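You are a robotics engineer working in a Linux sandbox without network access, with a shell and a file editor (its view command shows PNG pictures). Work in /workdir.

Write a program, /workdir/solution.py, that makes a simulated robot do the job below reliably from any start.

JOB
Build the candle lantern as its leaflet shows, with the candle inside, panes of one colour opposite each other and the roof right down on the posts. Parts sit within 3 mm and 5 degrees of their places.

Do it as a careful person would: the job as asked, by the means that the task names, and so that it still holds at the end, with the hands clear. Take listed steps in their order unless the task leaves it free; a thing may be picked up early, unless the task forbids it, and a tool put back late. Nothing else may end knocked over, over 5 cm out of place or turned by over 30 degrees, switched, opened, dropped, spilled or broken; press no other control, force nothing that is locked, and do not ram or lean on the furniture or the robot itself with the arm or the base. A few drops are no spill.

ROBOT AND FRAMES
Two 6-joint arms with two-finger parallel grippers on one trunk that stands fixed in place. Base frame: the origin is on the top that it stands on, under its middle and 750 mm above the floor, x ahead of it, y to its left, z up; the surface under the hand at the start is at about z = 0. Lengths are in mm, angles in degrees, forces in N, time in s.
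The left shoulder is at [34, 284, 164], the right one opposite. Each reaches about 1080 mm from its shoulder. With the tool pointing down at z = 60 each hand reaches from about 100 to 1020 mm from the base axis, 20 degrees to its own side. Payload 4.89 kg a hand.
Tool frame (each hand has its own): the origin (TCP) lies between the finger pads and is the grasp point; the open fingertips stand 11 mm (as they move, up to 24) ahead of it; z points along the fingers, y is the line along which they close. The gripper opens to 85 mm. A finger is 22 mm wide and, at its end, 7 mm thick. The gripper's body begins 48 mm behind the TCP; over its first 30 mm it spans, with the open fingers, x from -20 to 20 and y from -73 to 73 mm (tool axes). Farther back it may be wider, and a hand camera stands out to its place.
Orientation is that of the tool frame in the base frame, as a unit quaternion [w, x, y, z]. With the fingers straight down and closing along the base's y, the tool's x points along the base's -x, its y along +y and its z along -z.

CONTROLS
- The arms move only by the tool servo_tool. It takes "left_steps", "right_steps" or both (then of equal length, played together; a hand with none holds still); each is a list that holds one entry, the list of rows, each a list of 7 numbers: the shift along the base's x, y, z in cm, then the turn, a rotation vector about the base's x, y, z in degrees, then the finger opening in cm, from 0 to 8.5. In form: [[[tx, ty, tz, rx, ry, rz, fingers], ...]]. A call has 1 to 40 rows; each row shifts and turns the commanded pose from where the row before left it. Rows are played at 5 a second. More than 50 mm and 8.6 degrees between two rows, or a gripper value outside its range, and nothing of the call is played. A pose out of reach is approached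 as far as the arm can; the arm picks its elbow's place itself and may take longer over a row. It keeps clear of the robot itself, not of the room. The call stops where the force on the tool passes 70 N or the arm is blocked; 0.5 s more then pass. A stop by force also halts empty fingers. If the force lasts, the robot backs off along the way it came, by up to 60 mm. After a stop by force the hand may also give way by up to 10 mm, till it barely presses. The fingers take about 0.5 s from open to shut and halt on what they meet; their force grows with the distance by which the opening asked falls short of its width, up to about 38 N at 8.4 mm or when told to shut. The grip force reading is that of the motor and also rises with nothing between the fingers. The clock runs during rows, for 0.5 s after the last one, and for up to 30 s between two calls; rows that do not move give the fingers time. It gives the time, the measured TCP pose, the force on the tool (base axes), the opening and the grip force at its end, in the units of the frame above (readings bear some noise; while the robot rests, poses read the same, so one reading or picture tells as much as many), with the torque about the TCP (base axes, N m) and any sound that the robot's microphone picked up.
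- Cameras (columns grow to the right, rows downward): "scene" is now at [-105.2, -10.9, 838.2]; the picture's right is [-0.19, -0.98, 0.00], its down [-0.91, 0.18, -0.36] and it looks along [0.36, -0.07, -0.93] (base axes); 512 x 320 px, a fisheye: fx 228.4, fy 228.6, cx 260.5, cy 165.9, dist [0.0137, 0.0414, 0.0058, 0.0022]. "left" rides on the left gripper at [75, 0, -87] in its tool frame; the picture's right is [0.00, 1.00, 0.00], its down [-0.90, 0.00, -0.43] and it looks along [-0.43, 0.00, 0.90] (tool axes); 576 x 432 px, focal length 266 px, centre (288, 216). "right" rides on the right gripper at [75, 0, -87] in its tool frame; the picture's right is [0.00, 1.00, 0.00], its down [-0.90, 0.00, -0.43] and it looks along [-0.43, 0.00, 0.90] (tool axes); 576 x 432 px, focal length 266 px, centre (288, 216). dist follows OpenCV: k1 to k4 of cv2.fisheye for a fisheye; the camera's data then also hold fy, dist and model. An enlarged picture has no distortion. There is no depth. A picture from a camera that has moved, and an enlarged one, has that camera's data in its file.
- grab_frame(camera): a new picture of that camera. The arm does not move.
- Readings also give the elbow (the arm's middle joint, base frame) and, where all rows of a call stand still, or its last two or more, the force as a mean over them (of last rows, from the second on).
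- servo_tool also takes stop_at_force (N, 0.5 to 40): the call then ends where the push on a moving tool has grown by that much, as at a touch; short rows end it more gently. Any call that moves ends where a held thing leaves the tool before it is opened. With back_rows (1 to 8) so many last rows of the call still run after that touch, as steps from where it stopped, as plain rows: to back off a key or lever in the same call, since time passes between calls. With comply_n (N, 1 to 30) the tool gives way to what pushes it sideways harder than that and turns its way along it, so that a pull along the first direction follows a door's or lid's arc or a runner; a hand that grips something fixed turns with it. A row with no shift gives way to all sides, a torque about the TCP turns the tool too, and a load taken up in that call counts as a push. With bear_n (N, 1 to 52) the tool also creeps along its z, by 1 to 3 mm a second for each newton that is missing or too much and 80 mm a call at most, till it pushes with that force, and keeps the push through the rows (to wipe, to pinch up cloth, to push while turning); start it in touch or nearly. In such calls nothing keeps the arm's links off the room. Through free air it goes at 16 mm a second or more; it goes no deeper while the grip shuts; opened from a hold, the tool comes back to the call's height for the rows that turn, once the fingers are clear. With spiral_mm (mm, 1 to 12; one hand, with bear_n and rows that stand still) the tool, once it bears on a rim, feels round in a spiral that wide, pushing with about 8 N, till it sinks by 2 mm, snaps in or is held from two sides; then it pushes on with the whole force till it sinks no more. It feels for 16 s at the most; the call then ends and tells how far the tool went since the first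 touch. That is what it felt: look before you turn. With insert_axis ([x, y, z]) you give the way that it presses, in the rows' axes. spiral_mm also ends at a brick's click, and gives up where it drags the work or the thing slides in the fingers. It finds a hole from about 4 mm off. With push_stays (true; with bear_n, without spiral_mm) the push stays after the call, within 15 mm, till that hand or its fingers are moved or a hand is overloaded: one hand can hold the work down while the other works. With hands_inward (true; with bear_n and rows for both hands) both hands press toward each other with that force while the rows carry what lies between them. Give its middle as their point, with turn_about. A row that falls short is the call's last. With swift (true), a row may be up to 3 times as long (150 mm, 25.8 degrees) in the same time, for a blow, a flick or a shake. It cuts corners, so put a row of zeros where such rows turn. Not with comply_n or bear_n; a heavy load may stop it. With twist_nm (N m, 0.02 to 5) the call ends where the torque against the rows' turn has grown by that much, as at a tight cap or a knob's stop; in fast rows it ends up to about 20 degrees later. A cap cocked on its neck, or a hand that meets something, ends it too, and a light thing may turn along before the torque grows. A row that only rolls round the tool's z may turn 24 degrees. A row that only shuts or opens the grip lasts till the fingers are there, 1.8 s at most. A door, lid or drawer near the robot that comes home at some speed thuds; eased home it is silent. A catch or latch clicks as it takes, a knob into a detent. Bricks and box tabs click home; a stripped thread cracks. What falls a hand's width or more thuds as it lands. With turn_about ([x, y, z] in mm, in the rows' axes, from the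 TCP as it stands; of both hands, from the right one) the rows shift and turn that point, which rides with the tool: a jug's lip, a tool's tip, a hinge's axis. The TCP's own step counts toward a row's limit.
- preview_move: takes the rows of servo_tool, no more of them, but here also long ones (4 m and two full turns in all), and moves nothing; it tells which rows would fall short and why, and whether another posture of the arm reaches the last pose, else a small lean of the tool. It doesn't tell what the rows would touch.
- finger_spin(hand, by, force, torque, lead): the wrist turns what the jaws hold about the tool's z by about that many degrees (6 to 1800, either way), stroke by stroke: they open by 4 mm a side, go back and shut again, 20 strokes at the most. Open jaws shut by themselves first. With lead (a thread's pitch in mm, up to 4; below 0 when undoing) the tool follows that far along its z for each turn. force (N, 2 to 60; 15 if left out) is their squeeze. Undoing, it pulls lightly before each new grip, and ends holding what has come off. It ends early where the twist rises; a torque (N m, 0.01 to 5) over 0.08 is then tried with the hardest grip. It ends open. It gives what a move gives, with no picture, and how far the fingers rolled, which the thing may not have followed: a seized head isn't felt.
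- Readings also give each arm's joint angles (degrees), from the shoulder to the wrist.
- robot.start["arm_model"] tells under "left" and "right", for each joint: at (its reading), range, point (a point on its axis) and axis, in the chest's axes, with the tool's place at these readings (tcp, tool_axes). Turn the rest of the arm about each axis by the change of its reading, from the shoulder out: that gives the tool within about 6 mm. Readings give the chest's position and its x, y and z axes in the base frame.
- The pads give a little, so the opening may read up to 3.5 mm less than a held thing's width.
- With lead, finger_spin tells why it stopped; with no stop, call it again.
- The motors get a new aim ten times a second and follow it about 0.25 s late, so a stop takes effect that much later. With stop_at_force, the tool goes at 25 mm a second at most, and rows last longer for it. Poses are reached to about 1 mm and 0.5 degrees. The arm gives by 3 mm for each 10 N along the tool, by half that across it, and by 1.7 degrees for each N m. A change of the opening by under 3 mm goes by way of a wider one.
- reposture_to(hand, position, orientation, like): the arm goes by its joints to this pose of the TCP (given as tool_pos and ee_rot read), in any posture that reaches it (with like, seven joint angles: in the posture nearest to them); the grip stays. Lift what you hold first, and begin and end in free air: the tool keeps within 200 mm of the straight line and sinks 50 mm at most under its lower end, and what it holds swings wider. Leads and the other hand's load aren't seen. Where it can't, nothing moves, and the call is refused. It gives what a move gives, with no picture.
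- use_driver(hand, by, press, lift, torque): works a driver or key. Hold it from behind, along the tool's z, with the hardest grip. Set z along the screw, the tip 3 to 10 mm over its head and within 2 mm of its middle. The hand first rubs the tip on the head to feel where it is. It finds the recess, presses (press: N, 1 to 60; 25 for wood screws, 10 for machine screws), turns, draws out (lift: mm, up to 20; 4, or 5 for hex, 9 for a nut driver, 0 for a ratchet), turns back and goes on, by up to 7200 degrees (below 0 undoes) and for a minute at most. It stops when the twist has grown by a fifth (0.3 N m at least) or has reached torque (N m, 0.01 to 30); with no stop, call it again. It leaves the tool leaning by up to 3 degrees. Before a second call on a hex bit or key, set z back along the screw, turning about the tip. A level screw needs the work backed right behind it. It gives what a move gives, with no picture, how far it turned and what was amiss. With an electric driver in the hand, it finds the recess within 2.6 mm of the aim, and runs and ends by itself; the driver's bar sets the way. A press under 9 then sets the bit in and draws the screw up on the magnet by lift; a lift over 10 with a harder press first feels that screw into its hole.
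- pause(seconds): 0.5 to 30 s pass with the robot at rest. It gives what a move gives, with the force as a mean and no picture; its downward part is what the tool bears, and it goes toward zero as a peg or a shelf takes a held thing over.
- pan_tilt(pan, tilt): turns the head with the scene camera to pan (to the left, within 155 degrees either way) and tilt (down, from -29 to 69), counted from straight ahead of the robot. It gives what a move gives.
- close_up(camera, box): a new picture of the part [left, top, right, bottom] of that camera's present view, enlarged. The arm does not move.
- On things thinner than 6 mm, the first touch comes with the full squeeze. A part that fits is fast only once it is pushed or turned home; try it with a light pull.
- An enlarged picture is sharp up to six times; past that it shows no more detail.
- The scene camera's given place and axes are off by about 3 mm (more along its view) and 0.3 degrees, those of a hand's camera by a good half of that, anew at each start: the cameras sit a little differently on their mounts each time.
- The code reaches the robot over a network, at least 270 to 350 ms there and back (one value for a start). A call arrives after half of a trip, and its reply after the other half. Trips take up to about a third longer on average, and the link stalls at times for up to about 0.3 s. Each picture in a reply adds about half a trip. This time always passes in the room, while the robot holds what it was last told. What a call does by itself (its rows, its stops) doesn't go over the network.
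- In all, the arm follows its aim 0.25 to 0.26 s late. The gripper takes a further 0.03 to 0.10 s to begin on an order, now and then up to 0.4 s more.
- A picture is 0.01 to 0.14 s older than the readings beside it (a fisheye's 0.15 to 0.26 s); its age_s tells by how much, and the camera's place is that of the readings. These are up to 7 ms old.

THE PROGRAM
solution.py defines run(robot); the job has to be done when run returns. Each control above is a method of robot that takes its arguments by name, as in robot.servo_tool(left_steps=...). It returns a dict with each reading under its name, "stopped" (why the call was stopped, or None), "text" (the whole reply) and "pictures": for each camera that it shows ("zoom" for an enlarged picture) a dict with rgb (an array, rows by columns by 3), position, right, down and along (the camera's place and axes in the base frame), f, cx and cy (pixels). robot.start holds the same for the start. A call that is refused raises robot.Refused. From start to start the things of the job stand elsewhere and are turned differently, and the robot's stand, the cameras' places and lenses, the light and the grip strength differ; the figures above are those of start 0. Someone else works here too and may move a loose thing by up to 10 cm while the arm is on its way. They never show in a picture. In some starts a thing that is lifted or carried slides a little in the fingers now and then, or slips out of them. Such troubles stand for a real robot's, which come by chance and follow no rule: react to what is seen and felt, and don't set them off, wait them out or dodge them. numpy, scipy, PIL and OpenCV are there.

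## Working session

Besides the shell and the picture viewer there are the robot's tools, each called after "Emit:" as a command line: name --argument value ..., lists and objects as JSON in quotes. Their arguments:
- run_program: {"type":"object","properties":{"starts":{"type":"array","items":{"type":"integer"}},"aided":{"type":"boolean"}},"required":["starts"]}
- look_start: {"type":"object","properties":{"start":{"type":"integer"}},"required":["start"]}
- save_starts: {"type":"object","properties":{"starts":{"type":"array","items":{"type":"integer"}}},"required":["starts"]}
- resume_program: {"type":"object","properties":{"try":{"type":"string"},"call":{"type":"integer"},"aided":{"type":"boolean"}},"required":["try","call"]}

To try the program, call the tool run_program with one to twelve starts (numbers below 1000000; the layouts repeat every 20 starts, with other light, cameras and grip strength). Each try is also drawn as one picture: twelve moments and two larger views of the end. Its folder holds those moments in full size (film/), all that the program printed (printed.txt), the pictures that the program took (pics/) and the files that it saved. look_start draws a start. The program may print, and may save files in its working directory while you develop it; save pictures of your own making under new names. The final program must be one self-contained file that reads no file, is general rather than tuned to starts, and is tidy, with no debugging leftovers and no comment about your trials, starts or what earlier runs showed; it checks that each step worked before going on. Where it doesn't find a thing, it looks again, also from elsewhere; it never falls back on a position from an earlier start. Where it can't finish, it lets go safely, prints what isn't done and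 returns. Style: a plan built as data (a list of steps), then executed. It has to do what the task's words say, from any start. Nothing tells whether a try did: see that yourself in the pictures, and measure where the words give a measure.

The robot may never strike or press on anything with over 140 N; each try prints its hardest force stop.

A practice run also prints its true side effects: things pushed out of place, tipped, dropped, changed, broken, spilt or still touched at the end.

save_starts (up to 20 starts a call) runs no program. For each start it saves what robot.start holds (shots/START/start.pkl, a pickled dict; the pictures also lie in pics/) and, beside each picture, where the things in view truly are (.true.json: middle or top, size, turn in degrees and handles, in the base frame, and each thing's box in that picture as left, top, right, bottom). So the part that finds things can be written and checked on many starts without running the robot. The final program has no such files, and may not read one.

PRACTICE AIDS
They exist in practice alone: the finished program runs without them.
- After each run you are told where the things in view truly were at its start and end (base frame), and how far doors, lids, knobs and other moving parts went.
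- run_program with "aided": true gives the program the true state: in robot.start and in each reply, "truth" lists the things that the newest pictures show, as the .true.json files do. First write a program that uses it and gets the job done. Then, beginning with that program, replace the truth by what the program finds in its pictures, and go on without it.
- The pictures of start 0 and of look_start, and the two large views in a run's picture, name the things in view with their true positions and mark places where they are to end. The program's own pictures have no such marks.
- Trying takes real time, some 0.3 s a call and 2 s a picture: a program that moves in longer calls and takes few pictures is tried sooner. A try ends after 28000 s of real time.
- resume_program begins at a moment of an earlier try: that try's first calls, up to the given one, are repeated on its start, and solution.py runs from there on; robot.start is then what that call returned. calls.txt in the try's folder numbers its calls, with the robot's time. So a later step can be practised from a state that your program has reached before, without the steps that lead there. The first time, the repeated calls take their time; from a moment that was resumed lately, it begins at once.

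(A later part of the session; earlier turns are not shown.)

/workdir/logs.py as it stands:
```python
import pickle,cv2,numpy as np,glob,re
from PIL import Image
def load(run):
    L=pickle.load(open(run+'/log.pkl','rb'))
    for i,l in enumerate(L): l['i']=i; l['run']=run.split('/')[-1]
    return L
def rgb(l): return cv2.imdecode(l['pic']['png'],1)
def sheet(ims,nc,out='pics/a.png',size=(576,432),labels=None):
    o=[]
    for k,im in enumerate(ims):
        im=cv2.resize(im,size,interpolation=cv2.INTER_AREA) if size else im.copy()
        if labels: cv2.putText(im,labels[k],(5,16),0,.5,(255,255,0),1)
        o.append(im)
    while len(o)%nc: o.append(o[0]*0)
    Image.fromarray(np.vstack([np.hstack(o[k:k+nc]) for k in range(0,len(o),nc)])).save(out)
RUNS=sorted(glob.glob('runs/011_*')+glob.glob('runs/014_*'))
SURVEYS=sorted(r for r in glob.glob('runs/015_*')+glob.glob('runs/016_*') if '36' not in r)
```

```bash
cd /workdir && cat src/c_edges.py src/d_arm.py
```

```text
# ---------------------------------------------------------------- measuring by outlines

CAMERA_MOUNT = Pose([75, 0, -88], turn(-25.47 * Y) @ turn(90 * Z))
MOUNT_DOUBT = np.array([2, 2, 2, 0.25, 0.25, 0.25])
WIDE_OPEN = 85.0
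BRIGHT, WARM, RED = np.array([[1 / 3, 1 / 3, 1 / 3], [1, 0, -1], [1, -1, 0]])
# For each stuff: the mix of log colours that steps up by 1 or more at its outline, except against these.
CUES = {"dark": (-BRIGHT / 0.25, ("hole", "hand")),
        "hole": (-BRIGHT / 0.2, ("dark", "hand")),
        "wood": (WARM / 0.25, ("dark", "hole", "amber", "copper")),
        "copper": ((WARM + RED) / 0.6, ("amber",)),
        "wax": ((WARM + BRIGHT) / 0.25, ("wood", "amber", "copper")),
        "amber": (WARM / 0.2, ("copper",)),
        "blue": (-WARM / 0.2, ())}


def fingertip(opening):
    return 24 - 13 * (opening / WIDE_OPEN) ** 2


def gripper(opening):
    """The gripper's shape, in the tool's axes."""
    half, tip = opening / 2, fingertip(opening)
    finger = [(22, half, half + 7.5, tip), (23, half, half + 19, tip - 38)]
    links = [(39, half + 1, half + 16, tip - 44), (40, 6, 20, -82), (26, half + 18, half + 37, tip - 52),
             (26, 40, 62, -90)]
    solids = [Solid("hand", *(rectangle(wide, outer - inner, z, (0, side * (inner + outer) / 2))
                              for wide, inner, outer, z in rings)) for side in (1, -1) for rings in (finger, links)]
    return Kind("gripper", (40, 146, 100), 180, solids + [box("hand", 75, 80, -140, -78)])


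class View:
    """A picture and the camera that took it."""

    def __init__(self, picture, arm=None):
        self.logs = np.log(picture["rgb"].astype(np.float32) + 15)
        self.size = np.array(self.logs.shape[1::-1])
        self.f, self.centre = picture["f"], np.array([picture["cx"], picture["cy"]]) - 0.5
        self.camera = Pose(picture["position"], np.transpose([picture[axis] for axis in ("right", "down", "along")]))
        self.hand, self.slopes = [], {}
        if arm:
            self.tool, self.camera = arm.pose, arm.pose * arm.mount
            self.hand = [Thing(gripper(arm.width), arm.pose)]

    def project(self, points, camera=None):
        local = (camera or self.camera).inverse()(points)
        return local[..., :2] / np.maximum(local[..., 2:], 1) * self.f + self.centre

    def shows(self, pixels, margin=4):
        return ((pixels > margin) & (pixels < self.size - 1 - margin)).all(-1)

    def cast(self, pixels, things):
        """The distance and the stuff of what is seen at each pixel."""
        rays = unit(np.column_stack([(pixels - self.centre) / self.f, np.ones(len(pixels))])) @ self.camera.R.T
        distances, stuffs = [np.full(len(pixels), 1e4)], ["table"]
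        for thing in things + self.hand:
            pose = thing.pose
            eye, local = pose.inverse()(self.camera.p), rays @ pose.R
            for solid in thing.kind.solids:
                facing = solid.planes[:, :3] @ local.T + 1e-12
                reach = -(solid.planes[:, :3] @ eye + solid.planes[:, 3])[:, None] / facing
                enter, leave = np.where(facing < 0, reach, 0).max(0), np.where(facing > 0, reach, 1e4).min(0)
                distances.append(np.where(enter < leave, enter, np.inf))
                stuffs.append(thing.colour or solid.stuff)
        return np.min(distances, 0), np.array(stuffs)[np.argmin(distances, 0)]

    def steps(self, edges, pixels, blur):
        """The step in each edge point's cue, into its solid, at these pixels (trial, point, 2)."""
        found = np.zeros(pixels.shape[:2])
        for stuff in set(edges.stuffs):
            if (stuff, blur) not in self.slopes:
                cue = cv2.GaussianBlur(self.logs @ CUES[stuff][0].astype(np.float32), (0, 0), blur)
                slopes = [cv2.Scharr(cue, -1, *order) for order in ((1, 0), (0, 1))]
                self.slopes[stuff, blur] = np.dstack(slopes) * np.float32(np.hypot(blur, 1.2) * 2.5 / 32)
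            own = edges.stuffs == stuff
            slope = cv2.remap(self.slopes[stuff, blur], pixels[:, own].astype(np.float32), None, cv2.INTER_CUBIC)
            found[:, own] = -(slope * edges.normals[own]).sum(-1)
        return found


class Edges:
    """Points of a thing's outline, and of what stands on it, that a view should show."""

    def __init__(self, view, things, subject, ends=False):
        """With ends: only the outline's upper and lower end in the picture, and each counts as much."""
        points, normals, stuffs = [np.zeros((0, 3))], [np.zeros((0, 2))], []
        for thing in [subject] + [thing for thing in things if thing.on is subject and thing.kind is POST]:
            for solid in thing.kind.solids:
                stuff, corners = thing.colour or solid.stuff, thing.pose(solid.corners)
                if stuff not in CUES or view.camera.inverse()(corners)[:, 2].min() < 20:
                    continue
                pixels = view.project(corners)
                hull = cv2.convexHull(pixels.astype(np.float32), returnPoints=False)[:, 0]
                for a, b in zip(hull, np.roll(hull, -1)):
                    along = pixels[b] - pixels[a]
                    count = int(min(length(along), 400) / (3 if ends else 5) + 0.75)
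                    points.append(corners[a] + np.outer((np.arange(count) + 0.5) / max(count, 1), corners[b] - corners[a]))
                    normals.append(np.tile(unit(along)[::-1] * [1, -1], (count, 1)))
                    stuffs += [stuff] * count
        points, normals, stuffs = np.vstack(points), np.vstack(normals), np.array(stuffs, str)
        pixels = view.project(points)
        (_, distance), (inside, outside) = (np.split(part, 2) for part in
                                            view.cast(np.vstack([pixels - normals, pixels + 3 * normals]), things))
        keep = view.shows(pixels) & (inside == stuffs) & (outside != stuffs)
        keep &= distance > length(points - view.camera.p) - 10
        for stuff, (_, rivals) in CUES.items():
            keep &= (stuffs != stuff) | ~np.isin(outside, rivals)
        if ends:
            keep &= np.abs(normals[:, 1]) > 0.7
        self.view, self.normals, self.stuffs = view, normals[keep], stuffs[keep]
        group = (self.normals[:, 1] > 0).astype(int) * ends
        self.shares = 1 / np.bincount(group, minlength=1)[group] / max(len(set(group)), 1)
        self.points = subject.pose.inverse()(points[keep])

    def match(self, pose, reach=3.0):
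        """Finds the picture's edge next to each point, and how clear it is."""
        offsets = np.arange(-reach, reach + 0.01, 0.2)
        pixels = self.view.project(pose(self.points)) + offsets[:, None, None] * self.normals
        steps = self.view.steps(self, pixels, 1.0)
        self.found = pixels[steps.argmax(0), np.arange(len(self.points))]
        self.weights = np.clip(steps.max(0), 0, 1) * (np.abs(offsets[steps.argmax(0)]) < reach - 0.1)

    def misses(self, pose, camera=None):
        return ((self.view.project(pose(self.points), camera) - self.found) * self.normals).sum(1)


@dataclass
class Fit:
    pose: Pose
    support: float = 0          # the share of the outline that is where it should be
    edges: Edges = None


def fit(view, things, subject, spans, pivot=None, ends=False):
    """Lays a thing's outline on a view, by shifts and turns of up to spans in the pivot's axes."""
    kept, start = subject.place, subject.pose
    pivot = pivot or start
    axes = np.diag(np.array(spans, float))[np.nonzero(spans)]

    def pose_at(shares):
        return pivot.nudged(shares @ axes) * pivot.inverse() * start

    shares, scales, stride = np.zeros(len(axes)), np.ones(len(axes)), np.inf
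    while True:
        subject.place = kept * start.inverse() * pose_at(shares)
        edges = Edges(view, things, subject, ends)
        subject.place = kept
        if len(edges.points) < (2 if ends else 12):
            return Fit(start)
        if stride <= 1.5:
            break
        pixels = view.project(pose_at(shares)(edges.points))
        drifts = np.array([view.project(pose_at(shares + axis)(edges.points)) - pixels for axis in np.diag(scales)])
        reaches = np.maximum(length(drifts).max(1), 1)
        stride = max(1, (np.prod(2 * reaches) * max(len(pixels), 30) / 150000) ** (1 / len(axes)))
        counts = np.ceil(reaches / stride).astype(int)
        grid = np.array(list(itertools.product(*(np.linspace(-1, 1, 2 * count + 1) for count in counts))))
        steps = view.steps(edges, pixels + np.tensordot(grid, drifts, 1), max(1, round(0.5 * stride)))
        trials = shares + grid * scales
        shares = trials[np.argmax(np.tanh(np.maximum(steps, -0.5) / 2.5) @ edges.shares - 0.08 * (trials ** 2).sum(1))]
        scales *= np.minimum(1.3 / counts, 0.7)
    worth = np.sqrt(edges.shares * min(len(edges.shares), 4 if ends else 100))
    for reach in (3.0, 2.0):
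        edges.match(pose_at(shares), reach)
        shares = least_squares(lambda x: np.append(edges.misses(pose_at(x)) * edges.weights * worth, x), shares,
                               loss="soft_l1", f_scale=0.7, xtol=1e-3).x
    pose = pose_at(shares)
    return Fit(pose, ((edges.weights > 0.5) & (np.abs(edges.misses(pose)) < 1.5)) @ edges.shares, edges)


def adjust_mount(mount, fits):
    """The camera's place on the tool, and the pose of a thing, from fits of it in several views."""
    def pose_at(x):
        return fits[0].pose.nudged([x[6], x[7], 0, 0, 0, x[8]])

    def misses(x):
        return np.concatenate([x[:6] / MOUNT_DOUBT * 2] + [
            edges.misses(pose_at(x), edges.view.tool * mount.nudged(x[:6])) * edges.weights
            for edges in (one.edges for one in fits)])

    x = least_squares(misses, least_squares(misses, np.zeros(9)).x, loss="soft_l1", f_scale=0.7).x
    return mount.nudged(x[:6]), pose_at(x)



# ---------------------------------------------------------------- the arms

UPPER_ARM, FOREARM, WRIST_OFFSET, WRIST_LINK, HAND_LENGTH = 425, 392, 134, 100, 242
# Balls along each link (count, radius): column, shoulder, upper arm, elbow, forearm, three wrist links.
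LINKS = [(3, 66), (3, 60), (8, 50), (4, 60), (10, 42), (4, 42), (4, 42), (5, 42)]
LINK_OF_BALL = np.repeat(np.arange(len(LINKS)), [count for count, _ in LINKS])
SHOULDER, UPPER, FORE, WRIST, HAND = 1, 2, 4, 6, 8


def hand_balls(opening):
    """Rows of x, y, z and radius in the tool's axes: fingers, body and camera."""
    half, tip = opening / 2, fingertip(opening)
    finger = [(x, half + 4 + k, tip - 5 - 14 * k, 5 + k) for k in range(3) for x in (-6, 6)]
    finger += [(0, half + 18, tip - 48, 13), (0, half / 2 + 40, -55, 15), (0, 48, -76, 19), (0, 18, -72, 24)]
    mirrored = [(x, -y, z, radius) for x, y, z, radius in finger]
    return np.array(finger + mirrored + [(80, 0, -98, 30), (48, 0, -108, 24)], float)


class Arm:
    """One arm: its readings, where its links are for a pose of the tool, and its moves."""

    def __init__(self, robot, name):
        self.robot, self.name = robot, name
        self.side = 1 if name == "left" else -1
        self.foot = np.add(robot.start["chest position"], robot.start["arm_model"][name]["point"][0])
        self.read(robot.start)
        self.aim, self.opening = self.pose, WIDE_OPEN
        self.mount, self.calibrated = CAMERA_MOUNT, False

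    def read(self, reply):
        w, *xyz = reply[f"{self.name}_ee_rot"]
        self.pose = Pose(reply[f"{self.name}_tool_pos"], Rotation.from_quat([*xyz, w]).as_matrix())
        self.force = np.array(reply.get(f"{self.name}_mean force", reply[f"{self.name}_force"]))
        self.width = reply[f"{self.name}_grip_width"]

    def bearing(self, wrist):
        """Heading (radians) and reach of the arm with its wrist at this offset from the foot."""
        reach = np.sqrt(np.maximum(wrist[..., 0] ** 2 + wrist[..., 1] ** 2 - WRIST_OFFSET ** 2, 1))
        return np.arctan2(wrist[..., 1], wrist[..., 0]) + self.side * np.arctan2(WRIST_OFFSET, reach), reach

    def balls(self, poses, carried):
        """Centres (pose, ball, 3), radii and links of balls that cover the arm, and which poses it can take."""
        p, R = np.array([pose.p for pose in poses]), np.array([pose.R for pose in poses])
        along = R[:, :, 2]
        wrist = p - HAND_LENGTH * along - self.foot
        heading, reach = self.bearing(wrist)
        ahead = np.stack([np.cos(heading), np.sin(heading), 0 * heading], -1)
        inward = -self.side * np.cross(Z, ahead)
        link = unit(np.cross(along, np.cross(Z, ahead)))
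        end = wrist - WRIST_LINK * link - WRIST_OFFSET * inward
        span = length(end)
        pitch = np.arctan2(end[:, 2], (end * ahead).sum(-1)) + np.arccos(
            np.clip((UPPER_ARM ** 2 + span ** 2 - FOREARM ** 2) / (2 * UPPER_ARM * span), -1, 1))
        elbow = UPPER_ARM * (np.cos(pitch)[:, None] * ahead + np.sin(pitch)[:, None] * Z)
        possible = ((reach > 50) & (span > 130) & (span < 800) & (np.abs(heading) < 2.8)
                    & ((R[:, :, 0] * link).sum(-1) < 0.96) & (np.abs((along * inward).sum(-1)) < 0.9))
        ends = [(0 * end - 100 * Z, 0 * end + 15 * Z), (60 * inward, 150 * inward),
                (138 * inward + elbow * 0.14, 138 * inward + elbow), (elbow + 147 * inward, elbow + 15 * inward),
                (elbow + 7 * inward, end + 7 * inward), (end + 7 * inward, end + WRIST_OFFSET * inward),
                (wrist - 115 * link, wrist + 10 * link), (wrist - 15 * along, wrist + 135 * along)]
        links = [self.foot + np.linspace(a, b, count, axis=1) for (a, b), (count, _) in zip(ends, LINKS)]
        centres = np.concatenate(links + [p[:, None] + carried[:, :3] @ R.transpose(0, 2, 1)], 1)
        radii = np.append([LINKS[k][1] for k in LINK_OF_BALL], carried[:, 3])
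        return centres, radii, np.append(LINK_OF_BALL, [HAND] * len(carried)), possible

    def stance(self, pose):
        """Heading, reach, height, and the hand's yaw (from the heading), lean and roll."""
        heading, reach = self.bearing(pose(-HAND_LENGTH * Z) - self.foot)
        yaw, lean, roll = hand_angles(pose)
        return np.array([np.degrees(heading), reach, pose.p[2], wrap(yaw - np.degrees(heading)), lean, roll])

    def pose_in(self, stance):
        heading, reach, height, yaw, lean, roll = stance
        wrist = upright(*self.foot, heading)([reach, -self.side * WRIST_OFFSET, 0])
        pose = hand_pose(wrist, heading + yaw, lean, roll)
        return Pose(pose(HAND_LENGTH * Z), pose.R).at_height(height)

    def path(self, start, way, step=40.0, swing=7.5):
        """Poses through the way: straight over short stretches, else swinging round the foot."""
        poses = []
        for goal in way:
            first, last = self.stance(start), self.stance(goal)
            straight = length((goal.p - start.p)[:2]) < 80

            def between(share):
                pose = self.pose_in(first + share * (last - first))
                return Pose(start.p + share * (goal.p - start.p), pose.R) if straight else pose

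            samples = [between(share) for share in np.linspace(0, 1, 7)]
            need = max(max(length(b.p - a.p) / step, angle_between(a, b) / swing)
                       for a, b in zip(samples, samples[1:]))
            count = max(1, int(np.ceil(6 * need)))
            poses += [between(k / count) for k in range(1, count)] + [goal]
            start = goal
        return poses

    def rows(self, poses):
        return [[float(value) for value in (*(b.p - a.p) / 10, *turn_vector(b.R @ a.R.T), self.opening / 10)]
                for a, b in zip([self.aim] + poses, poses)]

    def move(self, *way, step=40.0, rest=0, touch=None):
        """Goes the way. With touch (N) it tells whether it got through; any other stop is trouble."""
        poses = self.path(self.aim, way, step)
        poses += [poses[-1] if poses else self.aim] * rest
        options = {"stop_at_force": touch} if touch else {}
        for first in range(0, len(poses), 40):
            stretch = poses[first:first + 40]
            reply = self.robot.servo_tool(**{f"{self.name}_steps": [self.rows(stretch)]}, **options)
            self.read(reply)
            if touch and "as much as was asked" in (reply["stopped"] or ""):
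                played = self.path(self.aim, stretch, 0.5)
                self.aim = min(played, key=lambda pose: length(pose.p - self.pose.p))
                return False
            self.aim = stretch[-1]
            if reply["stopped"] or length(self.pose.p - self.aim.p) > 15:
                self.aim = self.pose
                raise Trouble(f"the {self.name} arm stopped short: {reply['stopped'] or 'out of reach'}")
        return True

    def settle(self, goal, step=40.0):
        """Goes to the goal and makes up for what the readings still lack."""
        self.move(goal, step=step, rest=3)
        for _ in range(2):
            if length((self.pose.p - goal.p)[:2]) < 0.6 and abs(self.pose.p[2] - goal.p[2]) < 1.2:
                break
            self.aim = Pose(self.pose.p, goal.R)
            self.move(goal, rest=2)

    def set_fingers(self, opening):
        self.opening = opening
        self.move(rest=3)
```

```bash
cd /workdir && cat src/e_room.py src/f_chart.py
```

```text
# ---------------------------------------------------------------- room to move

CLUTTER_HEIGHT = 140        # whatever else is on the table may be this high
HALF_REACH = 540            # so much room is taken to be ahead of the robot
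TRUNK = [Thing(Kind("trunk", (150, 60, 110), 180, [box("robot", 150, 60, 0, 110)]), upright(3, 0)),
         Thing(Kind("mast", (90, 40, 900), 180, [box("robot", 90, 40, 0, 300)]), upright(-65, 0))]
# Places for an idle arm: heading towards the other arm, reach, height.
RESTS = [(0, 400, 400), (-12, 400, 400), (-35, 400, 400), (0, 380, 620), (20, 380, 620), (40, 380, 620),
         (55, 330, 660)]


def least_gap(centres, radii, other_centres, other_radii):
    gaps = length(centres[:, :, None] - other_centres[:, None]) - radii[:, None] - other_radii
    return gaps.min((1, 2))


@dataclass(eq=False)
class Leg:
    """Poses of one arm that lie close together, as above a part and at it."""
    arm: Arm
    poses: list
    carried: np.ndarray
    cost: float = 0
    floor: float = CLUTTER_HEIGHT
    ignore: Thing = None
    note: object = None
    prices: list = None                             # for each rest of the other arm
    accepted: dict = field(default_factory=dict)    # by the robot, for each rest asked about


class Room:
    """What is known to be free, and ways through it."""

    def __init__(self, robot):
        self.robot = robot
        self.arms = left, right = [Arm(robot, "left"), Arm(robot, "right")]
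        self.things = []
        centres, radii = zip(*(arm.balls([arm.pose], hand_balls(arm.opening))[:2] for arm in self.arms))
        centres, radii = np.hstack(centres)[0], np.hstack(radii)
        self.front = max(HALF_REACH, (centres[:, 0] + radii).max())
        self.sides = [min(right.foot[1] - 120, (centres[:, 1] - radii).min() - 10),
                      max(left.foot[1] + 120, (centres[:, 1] + radii).max() + 10)]

    def other(self, arm):
        return self.arms[arm is self.arms[0]]

    @staticmethod
    def rests(arm):
        return [arm.aim] + [arm.pose_in([-arm.side * heading, reach, z, 0, 0, 0]) for heading, reach, z in RESTS]

    def carried(self, arm):
        """Balls of the hand as it is now, with what it holds."""
        held = [thing for thing in self.things if thing.on is arm]
        return self.hand_with(held[0].kind, held[0].place) if held else hand_balls(arm.opening)

    @staticmethod
    def hand_with(kind, place):
        balls = kind.balls()
        return np.vstack([hand_balls(kind.width), np.column_stack([place(balls[:, :3]), balls[:, 3]])])

    def gaps(self, arm, poses, carried, floor=CLUTTER_HEIGHT, ignore=None):
        """For each pose the spare room (mm) to the surroundings, and that to the arm itself."""
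        centres, radii, link, possible = arm.balls(poses, carried)
        front = max([self.front] + [thing.pose.p[0] + 150 for thing in self.things if not thing.on])
        x, y, z = np.moveaxis(centres, -1, 0)
        gaps = [front - x, y - self.sides[0] - 8, self.sides[1] - y - 8,
                z - np.select([link <= UPPER, link <= WRIST], [-100, CLUTTER_HEIGHT], floor)]
        gaps += [part.distance(centres) - 8 for part in TRUNK]
        gaps += [thing.distance(centres) - np.where((link > SHOULDER) & (radii > 20), 8, 1)
                 for thing in self.things if thing is not ignore and not isinstance(thing.on, Arm)]
        own = [least_gap(centres[:, near], radii[near], centres[:, far], radii[far]) - spare for near, far, spare
               in ((link <= UPPER, link >= WRIST, 10), (link == FORE, link == HAND, 0))]
        return np.where(possible, (np.min(gaps, 0) - radii).min(1), -100), np.min(own, 0)

    def gaps_between(self, arm, poses, carried, other_pose):
        other = self.other(arm)
        return least_gap(*arm.balls(poses, carried)[:2], *other.balls([other_pose], self.carried(other))[:2]) - 5

    def route(self, arm, start, goal, carried, other_pose, ignore=None):
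        """A clear way from start to goal, or None. Ways that keep well off the robot come first."""
        def gaps(poses):
            outer, own = self.gaps(arm, poses, carried, ignore=ignore)
            return np.array([outer, np.minimum(own, self.gaps_between(arm, poses, carried, other_pose))])

        ends = gaps([start, goal])
        if ends[:, 1].min() < 0:
            return None
        needed = np.minimum(ends.min(1) - 1, [0, 30])
        first, last = arm.stance(start), arm.stance(goal)
        top = max(first[2], last[2])
        ways = itertools.chain(
            [[]], ([start.at_height(z), goal.at_height(z)] for z in (top, top + 60)),
            ([arm.pose_in([at[0], reach, max(top, 280) + rise, *(first[3:] + last[3:]) / 2]) for at in stops]
             for rise in (0, 150) for reach in (450, 380, 520) for stops in ([(first + last) / 2], [first, last])))
        tight = None
        for way in ways:
            spare = gaps(arm.path(start, way + [goal])).min(1)
            if (spare >= needed).all():
                return way + [goal]
            if tight is None and (spare >= np.minimum(needed, 0)).all():
                tight = way + [goal]
        return tight

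    def travel(self, arm, goal, rest=0):
        way = self.route(arm, arm.aim, goal, self.carried(arm), self.other(arm).aim)
        if way is None:
            raise Trouble(f"no clear way for the {arm.name} arm")
        arm.move(*way, rest=rest)

    def make_way(self, arm, rest):
        """Sends the other arm to its rest; this one steps aside first if it has to."""
        other = self.other(arm)
        if rest is other.aim:
            return
        for aside in self.rests(arm):
            if self.route(other, other.aim, rest, self.carried(other), aside) and (
                    aside is arm.aim or self.route(arm, arm.aim, aside, self.carried(arm), other.aim)):
                if aside is not arm.aim:
                    self.travel(arm, aside)
                self.travel(other, rest)
                return
        raise Trouble(f"the {other.name} arm cannot make way")

    def accepts(self, leg, rest):
        """Whether the robot itself finds the leg in reach, with the other arm at that rest."""
        arm, other = leg.arm, self.other(leg.arm)
        aside = self.rests(arm)[0 if rest is other.aim else 1]
        way = self.route(arm, aside, leg.poses[0], hand_balls(0), rest) or []
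        first, second = arm.path(arm.aim, [aside], 300, 60), other.path(other.aim, [rest], 300, 60)
        third = arm.path(aside, way + leg.poses, 150, 45)
        rows = {f"{arm.name}_steps": [arm.rows(first + [aside] * len(second) + third)],
                f"{other.name}_steps": [other.rows([other.aim] * len(first) + second + [rest] * len(third))]}
        try:
            return "every row is in reach" in self.robot.preview_move(**rows)["text"]
        except self.robot.Refused:
            return False

    def choose(self, options):
        """Of these tuples of legs the cheapest that has room, and the rest for the other arm; or None."""
        rests = {arm: [pose for pose in self.rests(self.other(arm)) if pose is self.other(arm).aim
                       or self.gaps(self.other(arm), [pose], self.carried(self.other(arm)))[0][0] >= 0]
                 for arm in self.arms}

        def prices(leg):
            if leg.prices is None:
                outer, own = np.min(self.gaps(leg.arm, leg.poses, leg.carried, leg.floor, leg.ignore), 1)
                leg.prices = np.full(len(rests[leg.arm]), np.inf)
                for k, rest in enumerate(rests[leg.arm] if min(outer, own) >= 0 else []):
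                    spare = min(own, self.gaps_between(leg.arm, leg.poses, leg.carried, rest).min())
                    if spare >= 0:
                        leg.prices[k] = max(0, 40 - spare) + max(0, 4 - outer) + 1.5 * k
            return leg.prices

        def accepted(leg, k):
            if k not in leg.accepted:
                leg.accepted[k] = self.accepts(leg, rests[leg.arm][k])
            return leg.accepted[k]

        queue = [(sum(leg.cost for leg in legs), index, -1) for index, legs in enumerate(options)]
        heapq.heapify(queue)
        while queue:
            cost, index, k = heapq.heappop(queue)
            legs = options[index]
            arm = legs[0].arm
            if k < 0:
                if all(np.isfinite(prices(leg)).any() for leg in legs):
                    for k, price in enumerate(sum(prices(leg) for leg in legs)):
                        if np.isfinite(price):
                            heapq.heappush(queue, (cost + price, index, k))
            elif all(accepted(leg, k) for leg in legs) and all(
                    self.route(arm, a.poses[-1], b.poses[0], b.carried, rests[arm][k], a.ignore)
                    for a, b in zip(legs, legs[1:])):
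                return legs, rests[arm][k]
        return None

# ---------------------------------------------------------------- searching the table

CELL = 4.0
TABLE_X, TABLE_Y = np.arange(-160, 680, CELL), np.arange(-920, 760, CELL)


def ramp(values, none, full):
    return np.clip((values - none) / (full - none), 0, 1)


def tints(view):
    """For each tint, how well each pixel has it, against the picture's middling colour."""
    mixes = cv2.GaussianBlur(view.logs, (0, 0), 0.8) @ np.array([BRIGHT, WARM, RED], np.float32).T
    lit = mixes[::4, ::4][mixes[::4, ::4, 0] > np.log(60)]
    bright, warm, red = np.moveaxis(mixes - (np.median(lit, 0) if len(lit) else 0), -1, 0)
    patch = int(view.f * 45 / view.camera.p[2]) | 1
    around = cv2.blur(bright, (patch, patch))
    level = cv2.resize(cv2.medianBlur(bright[::patch // 2, ::patch // 2].copy(), 5), bright.shape[::-1])
    return {"slate": ramp(warm, -0.07, -0.14) * ramp(warm, -0.45, -0.3),
            "spot": ramp(around - bright, 0.05, 0.4) * ramp(warm, 0.3, 0.1),
            "wood": ramp(warm, 0.15, 0.3) * ramp(red, 0.65, 0.45) * ramp(bright, -1.1, -0.7),
            "wax": ramp(bright - level, 0.05, 0.3) * ramp(np.abs(warm - 0.08), 0.3, 0.15),
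            "dark": ramp(bright, -0.4, -0.9) * ramp(warm, 0.1, 0.3) * ramp(warm, 1.1, 0.9),
            "copper": ramp(red, 0.3, 0.55) * ramp(warm, 0.7, 1.0),
            "amber": ramp(warm, 0.2, 0.6), "blue": ramp(warm, -0.15, -0.4), "bright": bright, "warm": warm}


class Chart:
    """Views laid on level planes over the table, to find things roughly."""

    def __init__(self):
        self.views, self.layers = [], {}

    def add(self, view, arms):
        """Takes in the view, but for the parts of it that show the robot."""
        clear = np.ones(view.size[::-1], np.float32)
        for thing in TRUNK + view.hand:
            for solid in thing.kind.solids:
                pixels = np.clip(view.project(thing.pose(solid.corners)), -5000, 5000)
                cv2.fillConvexPoly(clear, cv2.convexHull(pixels.astype(np.int32)), 0)
        for arm in arms:
            centres, radii, link, _ = arm.balls([arm.pose], hand_balls(arm.width))
            depths = view.camera.inverse()(centres[0])[:, 2]
            for pixel, radius, depth in zip(view.project(centres[0]), radii, depths):
                if depth > 180:
                    cv2.circle(clear, tuple(pixel.astype(int)), int(view.f * (radius + 5) / depth), 0, -1)
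        self.views.append((view, tints(view), clear))
        self.layers = {}

    def layer(self, tint, z):
        """The mean of the tint on the plane at that height, and by how many views each cell is seen."""
        if (tint, z) not in self.layers:
            total, count = np.zeros((2, len(TABLE_X), len(TABLE_Y)), np.float32)
            for view, shades, clear in self.views:
                lens = np.array([[view.f, 0, view.centre[0]], [0, view.f, view.centre[1]], [0, 0, 1]])
                corner = np.array([TABLE_X[0], TABLE_Y[0], z]) - view.camera.p
                warp = lens @ view.camera.R.T @ np.column_stack([CELL * Y, CELL * X, corner])
                shade, seen = (cv2.warpPerspective(image, warp, total.shape[::-1], flags=cv2.INTER_LINEAR
                                                   | cv2.WARP_INVERSE_MAP) for image in (shades[tint] * clear, clear))
                total, count = total + shade, count + seen
            self.layers[tint, z] = (total + 0.03) / (count + 0.1), count
        return self.layers[tint, z]

    def places(self, signs, yaws, within=None, count=3):
        """The likeliest poses, with their scores, of something with these signs; within a range of a point."""
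        logs = {}
        for name, points in signs.items():
            for z in {round(point[2]) for point in points}:
                shown = self.layer(name.split()[-1], z)[0]
                logs[name, z] = np.log(0.1 + 0.9 * (1 - shown if name.startswith("no ") else shown))
        best, best_yaw = np.zeros((2, len(TABLE_X), len(TABLE_Y)), np.float32)
        for yaw in yaws:
            score = np.exp(sum(np.roll(logs[name, round(z)], (-round(x / CELL), -round(y / CELL)), (0, 1)) / len(points)
                               for name, points in signs.items() for x, y, z in upright(0, 0, 0, yaw)(points)) / len(signs))
            best_yaw[score > best], best = yaw, np.maximum(score, best)
        cells = np.dstack(np.meshgrid(TABLE_X, TABLE_Y, indexing="ij"))
        best[(cells[..., 0] < -30) | (cells[..., 0] > 600)] = 0
        if within:
            best[length(cells - within[0][:2]) > within[1]] = 0
        best, found = cv2.GaussianBlur(best, (0, 0), 0.6), []
        for _ in range(count):
            peak = np.unravel_index(best.argmax(), best.shape)
            found.append((upright(*cells[peak], 0, best_yaw[peak]), best[peak]))
            best[length(cells - cells[peak]) < 45] = 0
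        return found


def signs_of(subject, things):
    """The signs of a thing together with those of what stands on it."""
    signs = {name: list(points) for name, points in subject.kind.signs.items()}
    for thing in things:
        for name, points in thing.kind.signs.items() if thing.on is subject else ():
            signs.setdefault(name, []).extend(thing.place(points))
    return signs
```

```bash
cd /workdir && cat transfer_dev.py aided2.py dev.py
```

```text
LOOK_HEIGHT = 185


def carry_height(kind, grip, seat):
    """Of the tool, so that the part's foot is clear of the table's things and of its seat."""
    return max(CLUTTER_HEIGHT + 16, seat.p[2] + kind.depth + 24) + grip.p[2]


def strain(arm, pose):
    """How far a pose is from an easy one, as a cost."""
    stance = arm.stance(pose)
    return 0.05 * abs(hand_angles(pose)[0]) + 0.03 * abs(stance[3]) + 0.05 * abs(stance[1] - 420)


def transfer_options(room, base, part, seats):
    """Pairs of legs: one to take the part, noted with the grip, and one to seat it, with the tool's pose in the base."""
    kind, options = part.kind, []
    opened = hand_balls(kind.opening)
    turns = [upright(0, 0, 0, yaw) for yaw in range(0, 360, kind.symmetry)]
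    for arm, lean, rise in itertools.product(room.arms, (0, 8, 16, 24, 32, -8, -16, -24, -32), kind.rises):
        hold = hand_pose(Z * (kind.grip_height + rise + abs(lean) * (0.2 if kind is ROOF else 0)), 0, lean)
        high, cost = carry_height(kind, hold, seats[0]), abs(lean) * (1 if lean > 0 else 1.5) + rise
        takes, puts = [], []
        for spin in turns:
            pose = part.pose * spin * hold
            takes.append(Leg(arm, [pose.at_height(LOOK_HEIGHT), pose.shifted(Z * 40), pose.shifted(-2 * Z),
                                   pose.at_height(high)], opened, cost + strain(arm, pose), 2, part, spin * hold))
            for seat in seats:
                pose = base.pose * seat * spin * hold
                puts.append(Leg(arm, [pose.at_height(high), pose.shifted(Z * 40), pose.shifted(-2 * Z)], opened,
                                strain(arm, pose), 2, part, seat * spin * hold))
        options += itertools.product(*([leg for leg in legs if abs(hand_angles(leg.poses[0])[0]) < 125]
                                       for legs in (takes, puts)))
    return options

import pickle, types, time
LOG=[]
WALL={0:-597,4:-597,8:-597,1:-645,2:-645,17:-745,16:-845}
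BASES={0:(313,-35),1:(224,-156),2:(387,-57),4:(367,-112),8:(289,-70),16:(401,-282),17:(426,-249)}
def log(tag,h,pic,truth,room=None,**k):
    d={k:v for k,v in pic.items() if k!='rgb'}; d['png']=cv2.imencode('.png',pic['rgb'])[1]
    things=room and [(t.kind.name,t.colour,t.pose.p,t.pose.R,'arm' if isinstance(t.on,Arm) else t.on and t.on.kind.name) for t in room.things]
    LOG.append(dict(tag=tag,hand=h and h.name,tool=h and (h.pose.p,h.pose.R),width=h and h.width,pic=d,truth=truth,things=things,**k))
def view_options(arms,target,distance,yaws=(0,30,-30,60,-60,90,-90),leans=(15,5,25,35),aside=0):
    out=[]
    for arm,(i,yaw),(j,lean) in itertools.product(arms,enumerate(yaws),enumerate(leans)):
        R=hand_pose(Z*0,yaw,lean).R
        pose=Pose(target-R@(CAMERA_MOUNT(unit(np.array([aside,-0.12,1]))*distance)),R)
        out.append((Leg(arm,[pose],hand_balls(85),i*2+j*3+0.03*abs(arm.stance(pose)[1]-420)),))
    return out
def run(robot):
    try: run2(robot)
    finally: pickle.dump(LOG,open('log.pkl','wb'))
def run2(robot):
    room=Room(robot); L,R=room.arms
    known={}
    def shot(s,tag,P=None,mag=1,**k):
        if mag==1: r=robot.grab_frame(camera=s.name); pic=r['pictures'][s.name]
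        else:
            q=(s.pose*CAMERA_MOUNT).inverse()(P); u,v=q[:2]/q[2]*265.7+[288,216]; w,h=288/mag,216/mag
            u=np.clip(u,w,576-w); v=np.clip(v,h,432-h)
            r=robot.close_up(camera=s.name,box=[int(u-w),int(v-h),int(u+w),int(v+h)]); pic=r['pictures']['zoom']
        log(tag,s,pic,r.get('truth'),room,**k)
        return r.get('truth',[])
    def learn(tr):
        for t in tr:
            lst=known.setdefault(t['name'],[])
            if t['name'] in('lantern post','lantern pane'):
                if all(np.linalg.norm(np.array(t['centre'])-u['centre'])>15 for u in lst) and len(lst)<4: lst.append(t)
            else: known[t['name']]=[t]
    learn(robot.start['truth'])
    b=known['lantern base'][0]['centre']
    for k,v in BASES.items():
        if abs(v[0]-b[0])+abs(v[1]-b[1])<4: room.sides[0]=min(room.sides[0],WALL[k]+8)
    for h in (L,R):
        shot(h,'start'); h.move(h.aim.at_height(max(h.aim.p[2],360)))
    for h in (L,R):
        room.travel(h,h.pose_in([0,300,430,0,25,0]) if 0 else hand_pose(h.foot*[1,1,0]+[290,-h.side*134,430],0,28),rest=2); learn(shot(h,'survey'))
    robot.pan_tilt(pan=0,tilt=69)
    for box in ([150,70,290,210],[240,70,380,210],[156,50,356,250]):
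        r=robot.close_up(camera='scene',box=box); log('scene',None,r['pictures']['zoom'],r['truth']); learn(r['truth'])
    def tp(t): return upright(*t['centre'][:2],t['foot_top_z'][0],t['yaw'])
    def near(tr,name,p):
        c=[t for t in tr if t['name']==name]
        return min(c,key=lambda t:np.linalg.norm(np.array(t['centre'])-p)) if c else None
    def snap(pose,old,sym):
        return upright(*pose.p,old.yaw+wrap(pose.yaw-old.yaw,sym))
    base=Thing(BASE,tp(known['lantern base'][0]))
    block=Thing(BLOCK,upright(*np.mean([t['centre'][:2] for t in known['lantern post']],0),0,known['lantern post'][0]['yaw']))
    print({k:len(v) for k,v in known.items()})
    rack=Thing(RACK,tp(known['pane block'][0]) if 'pane block' in known else upright(*np.mean([t['centre'][:2] for t in known['lantern pane']],0),0,known['lantern pane'][0]['yaw']))
    room.things=[base,block,rack,Thing(CANDLE,tp(known['lantern candle'][0])),Thing(ROOF,tp(known['lantern roof'][0]))]
    room.things+=[Thing(POST,s,block) for s in BLOCK_SOCKETS]+[Thing(PANE,s,rack,c) for s,c in zip(RACK_SLOTS,('amber','blue','blue','amber'))]
    NAMES={BASE:'lantern base',BLOCK:'post block',RACK:'pane block',CANDLE:'lantern candle',ROOF:'lantern roof',POST:'lantern post',PANE:'lantern pane'}
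    def update(tr,where):
        moved=[]
        for t in room.things:
            if t.on is None:
                u=near(tr,NAMES[t.kind],t.middle)
                if u and (length(tp(u).p-t.place.p)>1.5 or (t.kind is not CANDLE and abs(wrap(u['yaw']-t.place.yaw,t.kind.symmetry))>1.5)):
                    print('  MOVED',where,t.kind.name,np.round(t.place.p),round(t.place.yaw),u['centre'],u['yaw'],u['tilt'])
                    if length(tp(u).p-t.place.p)>8: moved.append(t)
                    t.place=snap(tp(u),t.place,t.kind.symmetry)
        return moved
    def calibrate(h):
        h.calibrated=True
        for yaws,dist,aside in (((0,15,-15),270,0),((75,60,45,90,30),270,.25),((-75,-60,-45,-90,-30),270,.25),((0,15,-15),250,-.35)):
            c=room.choose(view_options([h],base.pose(Z*28),dist,yaws,aside=aside))
            if not c: print('  no cal view',yaws); continue
            room.make_way(h,c[1]); room.travel(h,c[0][0].poses[0],rest=3)
            update(shot(h,'cal',base.pose(Z*28),2.4),'cal')
    steps=[(CANDLE,'',[RECESS])]+[(POST,'',BASE_SOCKETS)]*4+[(PANE,'amber',GROOVES[0::2])]*2+[(PANE,'blue',GROOVES[1::2])]*2+[(ROOF,'',[POST_TOPS])]
    for kind,col,seats in steps:
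      name=NAMES[kind]
      seats=[s for s in seats if not any(t.on is base and length(t.place.p-s.p)<5 for t in room.things)]
      part=[t for t in room.things if t.kind is kind and t.colour==col and t.on is not base][0]
      h=None
      try:
        for attempt in range(4):
            c=room.choose(transfer_options(room,base,part,seats))
            if c is None: raise Trouble('no plan')
            (la,lb),rest=c; h=la.arm; g=la.note; tr=types.SimpleNamespace(seat=lb.note*g.inverse())
            if not h.calibrated: calibrate(h); continue
            print(kind.name,h.name,np.round(hand_angles(part.pose*g)),np.round(hand_angles(base.pose*tr.seat*g)))
            room.make_way(h,rest); h.opening=85
            room.travel(h,(part.pose*g).at_height(LOOK_HEIGHT),rest=3)
            m=update(shot(h,'hover '+kind.name,(part.on or part).middle*.5+part.middle*.5,1.6),'hover')
            if not m: break
        h.opening=kind.opening; grasp=part.pose*g
        h.settle(grasp.shifted(Z*45))
        if not h.move(grasp,step=5,touch=8): print('  TOUCH on way down',h.pose.p-grasp.p)
        h.set_fingers(0)
        part.place,part.on=h.pose.inverse()*part.pose,h
        def inhand(tag):
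            t=shot(h,tag+' '+kind.name,part.pose(Z*kind.size[2]*.4),1.5 if kind is not ROOF else 1.1)
            update(t,tag)
            u=near(t,name,part.middle)
            if u is None: print('  ',tag,'not seen',h.width); return None
            d=np.array(u['centre'])-part.middle-Z*(2.5 if kind is CANDLE else 0); dd=d@h.pose.R
            dy=wrap(u['yaw']-part.pose.yaw,kind.symmetry)*(kind is not CANDLE)
            if length(dd)>2 or u['tilt']>1 or abs(dy)>2: print('   SLIDE',tag,'tool',np.round(dd,1),'world',np.round(d,1),'tilt',u['tilt'],'dyaw',round(dy),'w',h.width,u['centre'] if length(dd)>20 else '')
            return u
        if abs(h.width-kind.width)>2: print('  GRIP',h.width)
        inhand('held0')
        try:
            h.move(h.aim.shifted(Z*25),step=10)
            high=carry_height(kind,g,tr.seat)
            h.move(h.aim.at_height(high),step=30)
            seat=lambda: base.pose*tr.seat*part.place.inverse()
            room.travel(h,seat().at_height(high),rest=1); inhand('carried')
            h.settle(seat().shifted(Z*(kind.depth+15)),step=20); u=inhand('above')
            shot(h,'target '+kind.name)
            if u is None or h.width<1.5: raise Trouble('lost')
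            d=np.array(u['centre'])-part.middle-Z*(2.5 if kind is CANDLE else 0); d*=np.abs(d)>1.3
            goal=seat().shifted(-d); depth=kind.depth
            h.settle(goal.shifted(Z*(depth+3)),step=6)
            ok=h.move(goal.shifted(Z*max(depth-6,1.5)),step=1.5,touch=8 if kind is PANE else 14)
            if ok and depth>8: ok=h.move(goal.shifted(Z*3),step=5,touch=12)
            if ok: h.move(goal.shifted(-Z*2),step=1.5,rest=3)
            print('   seat',ok,round(time.process_time()),np.round(h.pose.p-goal.p,1),h.force)
            inhand('seated')
        except Trouble as e:
            print('  TROUBLE carrying',e,np.round(h.pose.p),h.width); t=shot(h,'lost0')
            robot.pause(seconds=1)
            h.opening=85; h.move(h.aim.at_height(300)); t=shot(h,'lost')+robot.grab_frame(camera='scene')['truth']
            print([(u['name'],u['centre'],u['size'],u['tilt'],u['yaw']) for u in t if u['name']==name and (u['tilt']>5 or kind in (CANDLE,ROOF))])
            part.on,part.place=base,tr.seat; continue
        h.set_fingers(kind.opening); part.on,part.place=base,tr.seat
        h.move(h.aim.shifted(Z*50),step=15); h.opening=85; h.move(h.aim.at_height(max(LOOK_HEIGHT+15,h.aim.p[2]+25)),rest=3)
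        t=shot(h,'after '+kind.name,base.pose(Z*70),1.4); update(t,'after')
        u=near(t,name,part.middle)
        if u is None or length(np.array(u['centre'])-part.middle)>3.5: print('   BAD PLACE',u and (np.round(base.pose.inverse()(u['centre']),1),u['tilt']))
      except Trouble as e:
        print('  TROUBLE',e)
        part.on,part.place=base,seats[0]
        if h: h.opening=85; h.move(h.aim.at_height(max(h.aim.p[2],220)))
    c=room.choose(view_options(room.arms,base.pose(Z*90),300,leans=(-20,-10,0)))
    if c:
        h=c[0][0].arm; room.make_way(h,c[1]); room.travel(h,c[0][0].poses[0],rest=2); shot(h,'final',base.pose(Z*90),1.5)
import glob,time
for f in sorted(glob.glob('src/[a-f]_*.py')): exec(open(f).read())
from logs import *
KINDS={k.name:k for k in (BASE,BLOCK,RACK,CANDLE,POST,PANE,ROOF)}
TN={'lantern base':BASE,'post block':BLOCK,'pane block':RACK,'lantern candle':CANDLE,'lantern roof':ROOF,'lantern post':POST,'lantern pane':PANE}
def picof(l): return dict(l['pic'],rgb=rgb(l))
import types
def arm_of(l,mounts=None):
    if not l['hand']: return None
    return types.SimpleNamespace(pose=Pose(*l['tool']),width=l['width'],mount=(mounts or {}).get(l['hand'],CAMERA_MOUNT))
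def view_of(l,mounts=None): return View(picof(l),arm_of(l,mounts))
def things_of(l):
    out=[];by={}
    for name,col,p,R,on in l['things']:
        P=Pose(p,R); t=Thing(KINDS[name],P,None,col); t.held=on=='arm'
        if on in by: t.on=by[on]; t.place=by[on].pose.inverse()*P
        out.append(t); by.setdefault(name,t)
    return out
def truth_pose(l,kind,near):
    c=[t for t in l['truth'] if TN.get(t['name']) is kind]
    if not c: return None
    t=min(c,key=lambda t:length(np.array(t['centre'][:2])-near[:2]))
    return upright(*t['centre'][:2],t['foot_top_z'][0],t['yaw'])
def draw(l,f,gamma=.6):
    im=(255*(rgb(l)/255.)**gamma).astype(np.uint8); e=f.edges
    if e is None: return im
    m=e.misses(f.pose)
    for uv,w,d in zip(e.view.project(f.pose(e.points)),e.weights,m):
        cv2.circle(im,tuple(int(round(c)) for c in uv),1,(0,255,0) if w>.5 and abs(d)<1.5 else (255,0,255),-1)
    return im
def mounts_of(L,verbose=False):
    M={}
    for h in('left','right'):
        C=[l for l in L if l['tag']=='cal' and l['hand']==h]
        if not C: continue
        M[h]=CAMERA_MOUNT; T=things_of(C[0]); p0=T[0].pose
        for span in (8,2):
            F=[fit(view_of(l,M),T,T[0],[span,span,0,0,0,span*.6]) for l in C]
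            M[h],T[0].place=adjust_mount(CAMERA_MOUNT,F); d=CAMERA_MOUNT.inverse()*M[h]; p=T[0].place
        if verbose:
            print(L[0]['run'],h,np.round([f.support for f in F],2),np.round(d.p,1),np.round(turn_vector(d.R),2),'base',np.round(p.p-p0.p,2)[:2],round(p.yaw-p0.yaw,2),
                 [round(float(np.median(abs(f.edges.misses(p,f.edges.view.tool*M[h])))),2) for f in F])
    return M
import os
def all_mounts(redo=False):
    if redo or not os.path.exists('mounts.pkl'):
        pickle.dump({r:{h:(m.p,m.R) for h,m in mounts_of(load(r),True).items()} for r in RUNS},open('mounts.pkl','wb'))
    return {r:{h:Pose(*m) for h,m in M.items()} for r,M in pickle.load(open('mounts.pkl','rb')).items()}
def truth_things(L):
    d={}
    for l in L:
        for t in l['truth']: d.setdefault(t['name'],{})[tuple(t['centre'])]=t
    T={k:list(v.values()) for k,v in d.items()}; tp=lambda t: upright(*t['centre'][:2],0,t['yaw'])
    mean=lambda n: upright(*np.mean([t['centre'][:2] for t in T[n]],0),0,T[n][0]['yaw'])
    base=Thing(BASE,tp(T['lantern base'][0])); block=Thing(BLOCK,mean('lantern post'))
    rack=Thing(RACK,tp(T['pane block'][0]) if 'pane block' in T else mean('lantern pane'))
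    return [base,block,rack,Thing(CANDLE,tp(T['lantern candle'][0])),Thing(ROOF,tp(T['lantern roof'][0]))]+[Thing(POST,s,block) for s in BLOCK_SOCKETS]+[Thing(PANE,s,rack,c) for s,c in zip(RACK_SLOTS,('amber','blue','blue','amber'))]
ST=pickle.load(open('shots/0/start.pkl','rb'))
def arms_of(l):
    A=[Arm(types.SimpleNamespace(start=ST),n) for n in('left','right')]
    for a,p in zip(A,l['arms']): a.pose=Pose(*p); a.width=85
    return A
def chart_of(L,idx=(0,1,2)):
    c=Chart()
    for i in idx: c.add(view_of(L[i]),arms_of(L[i]))
    return c
```

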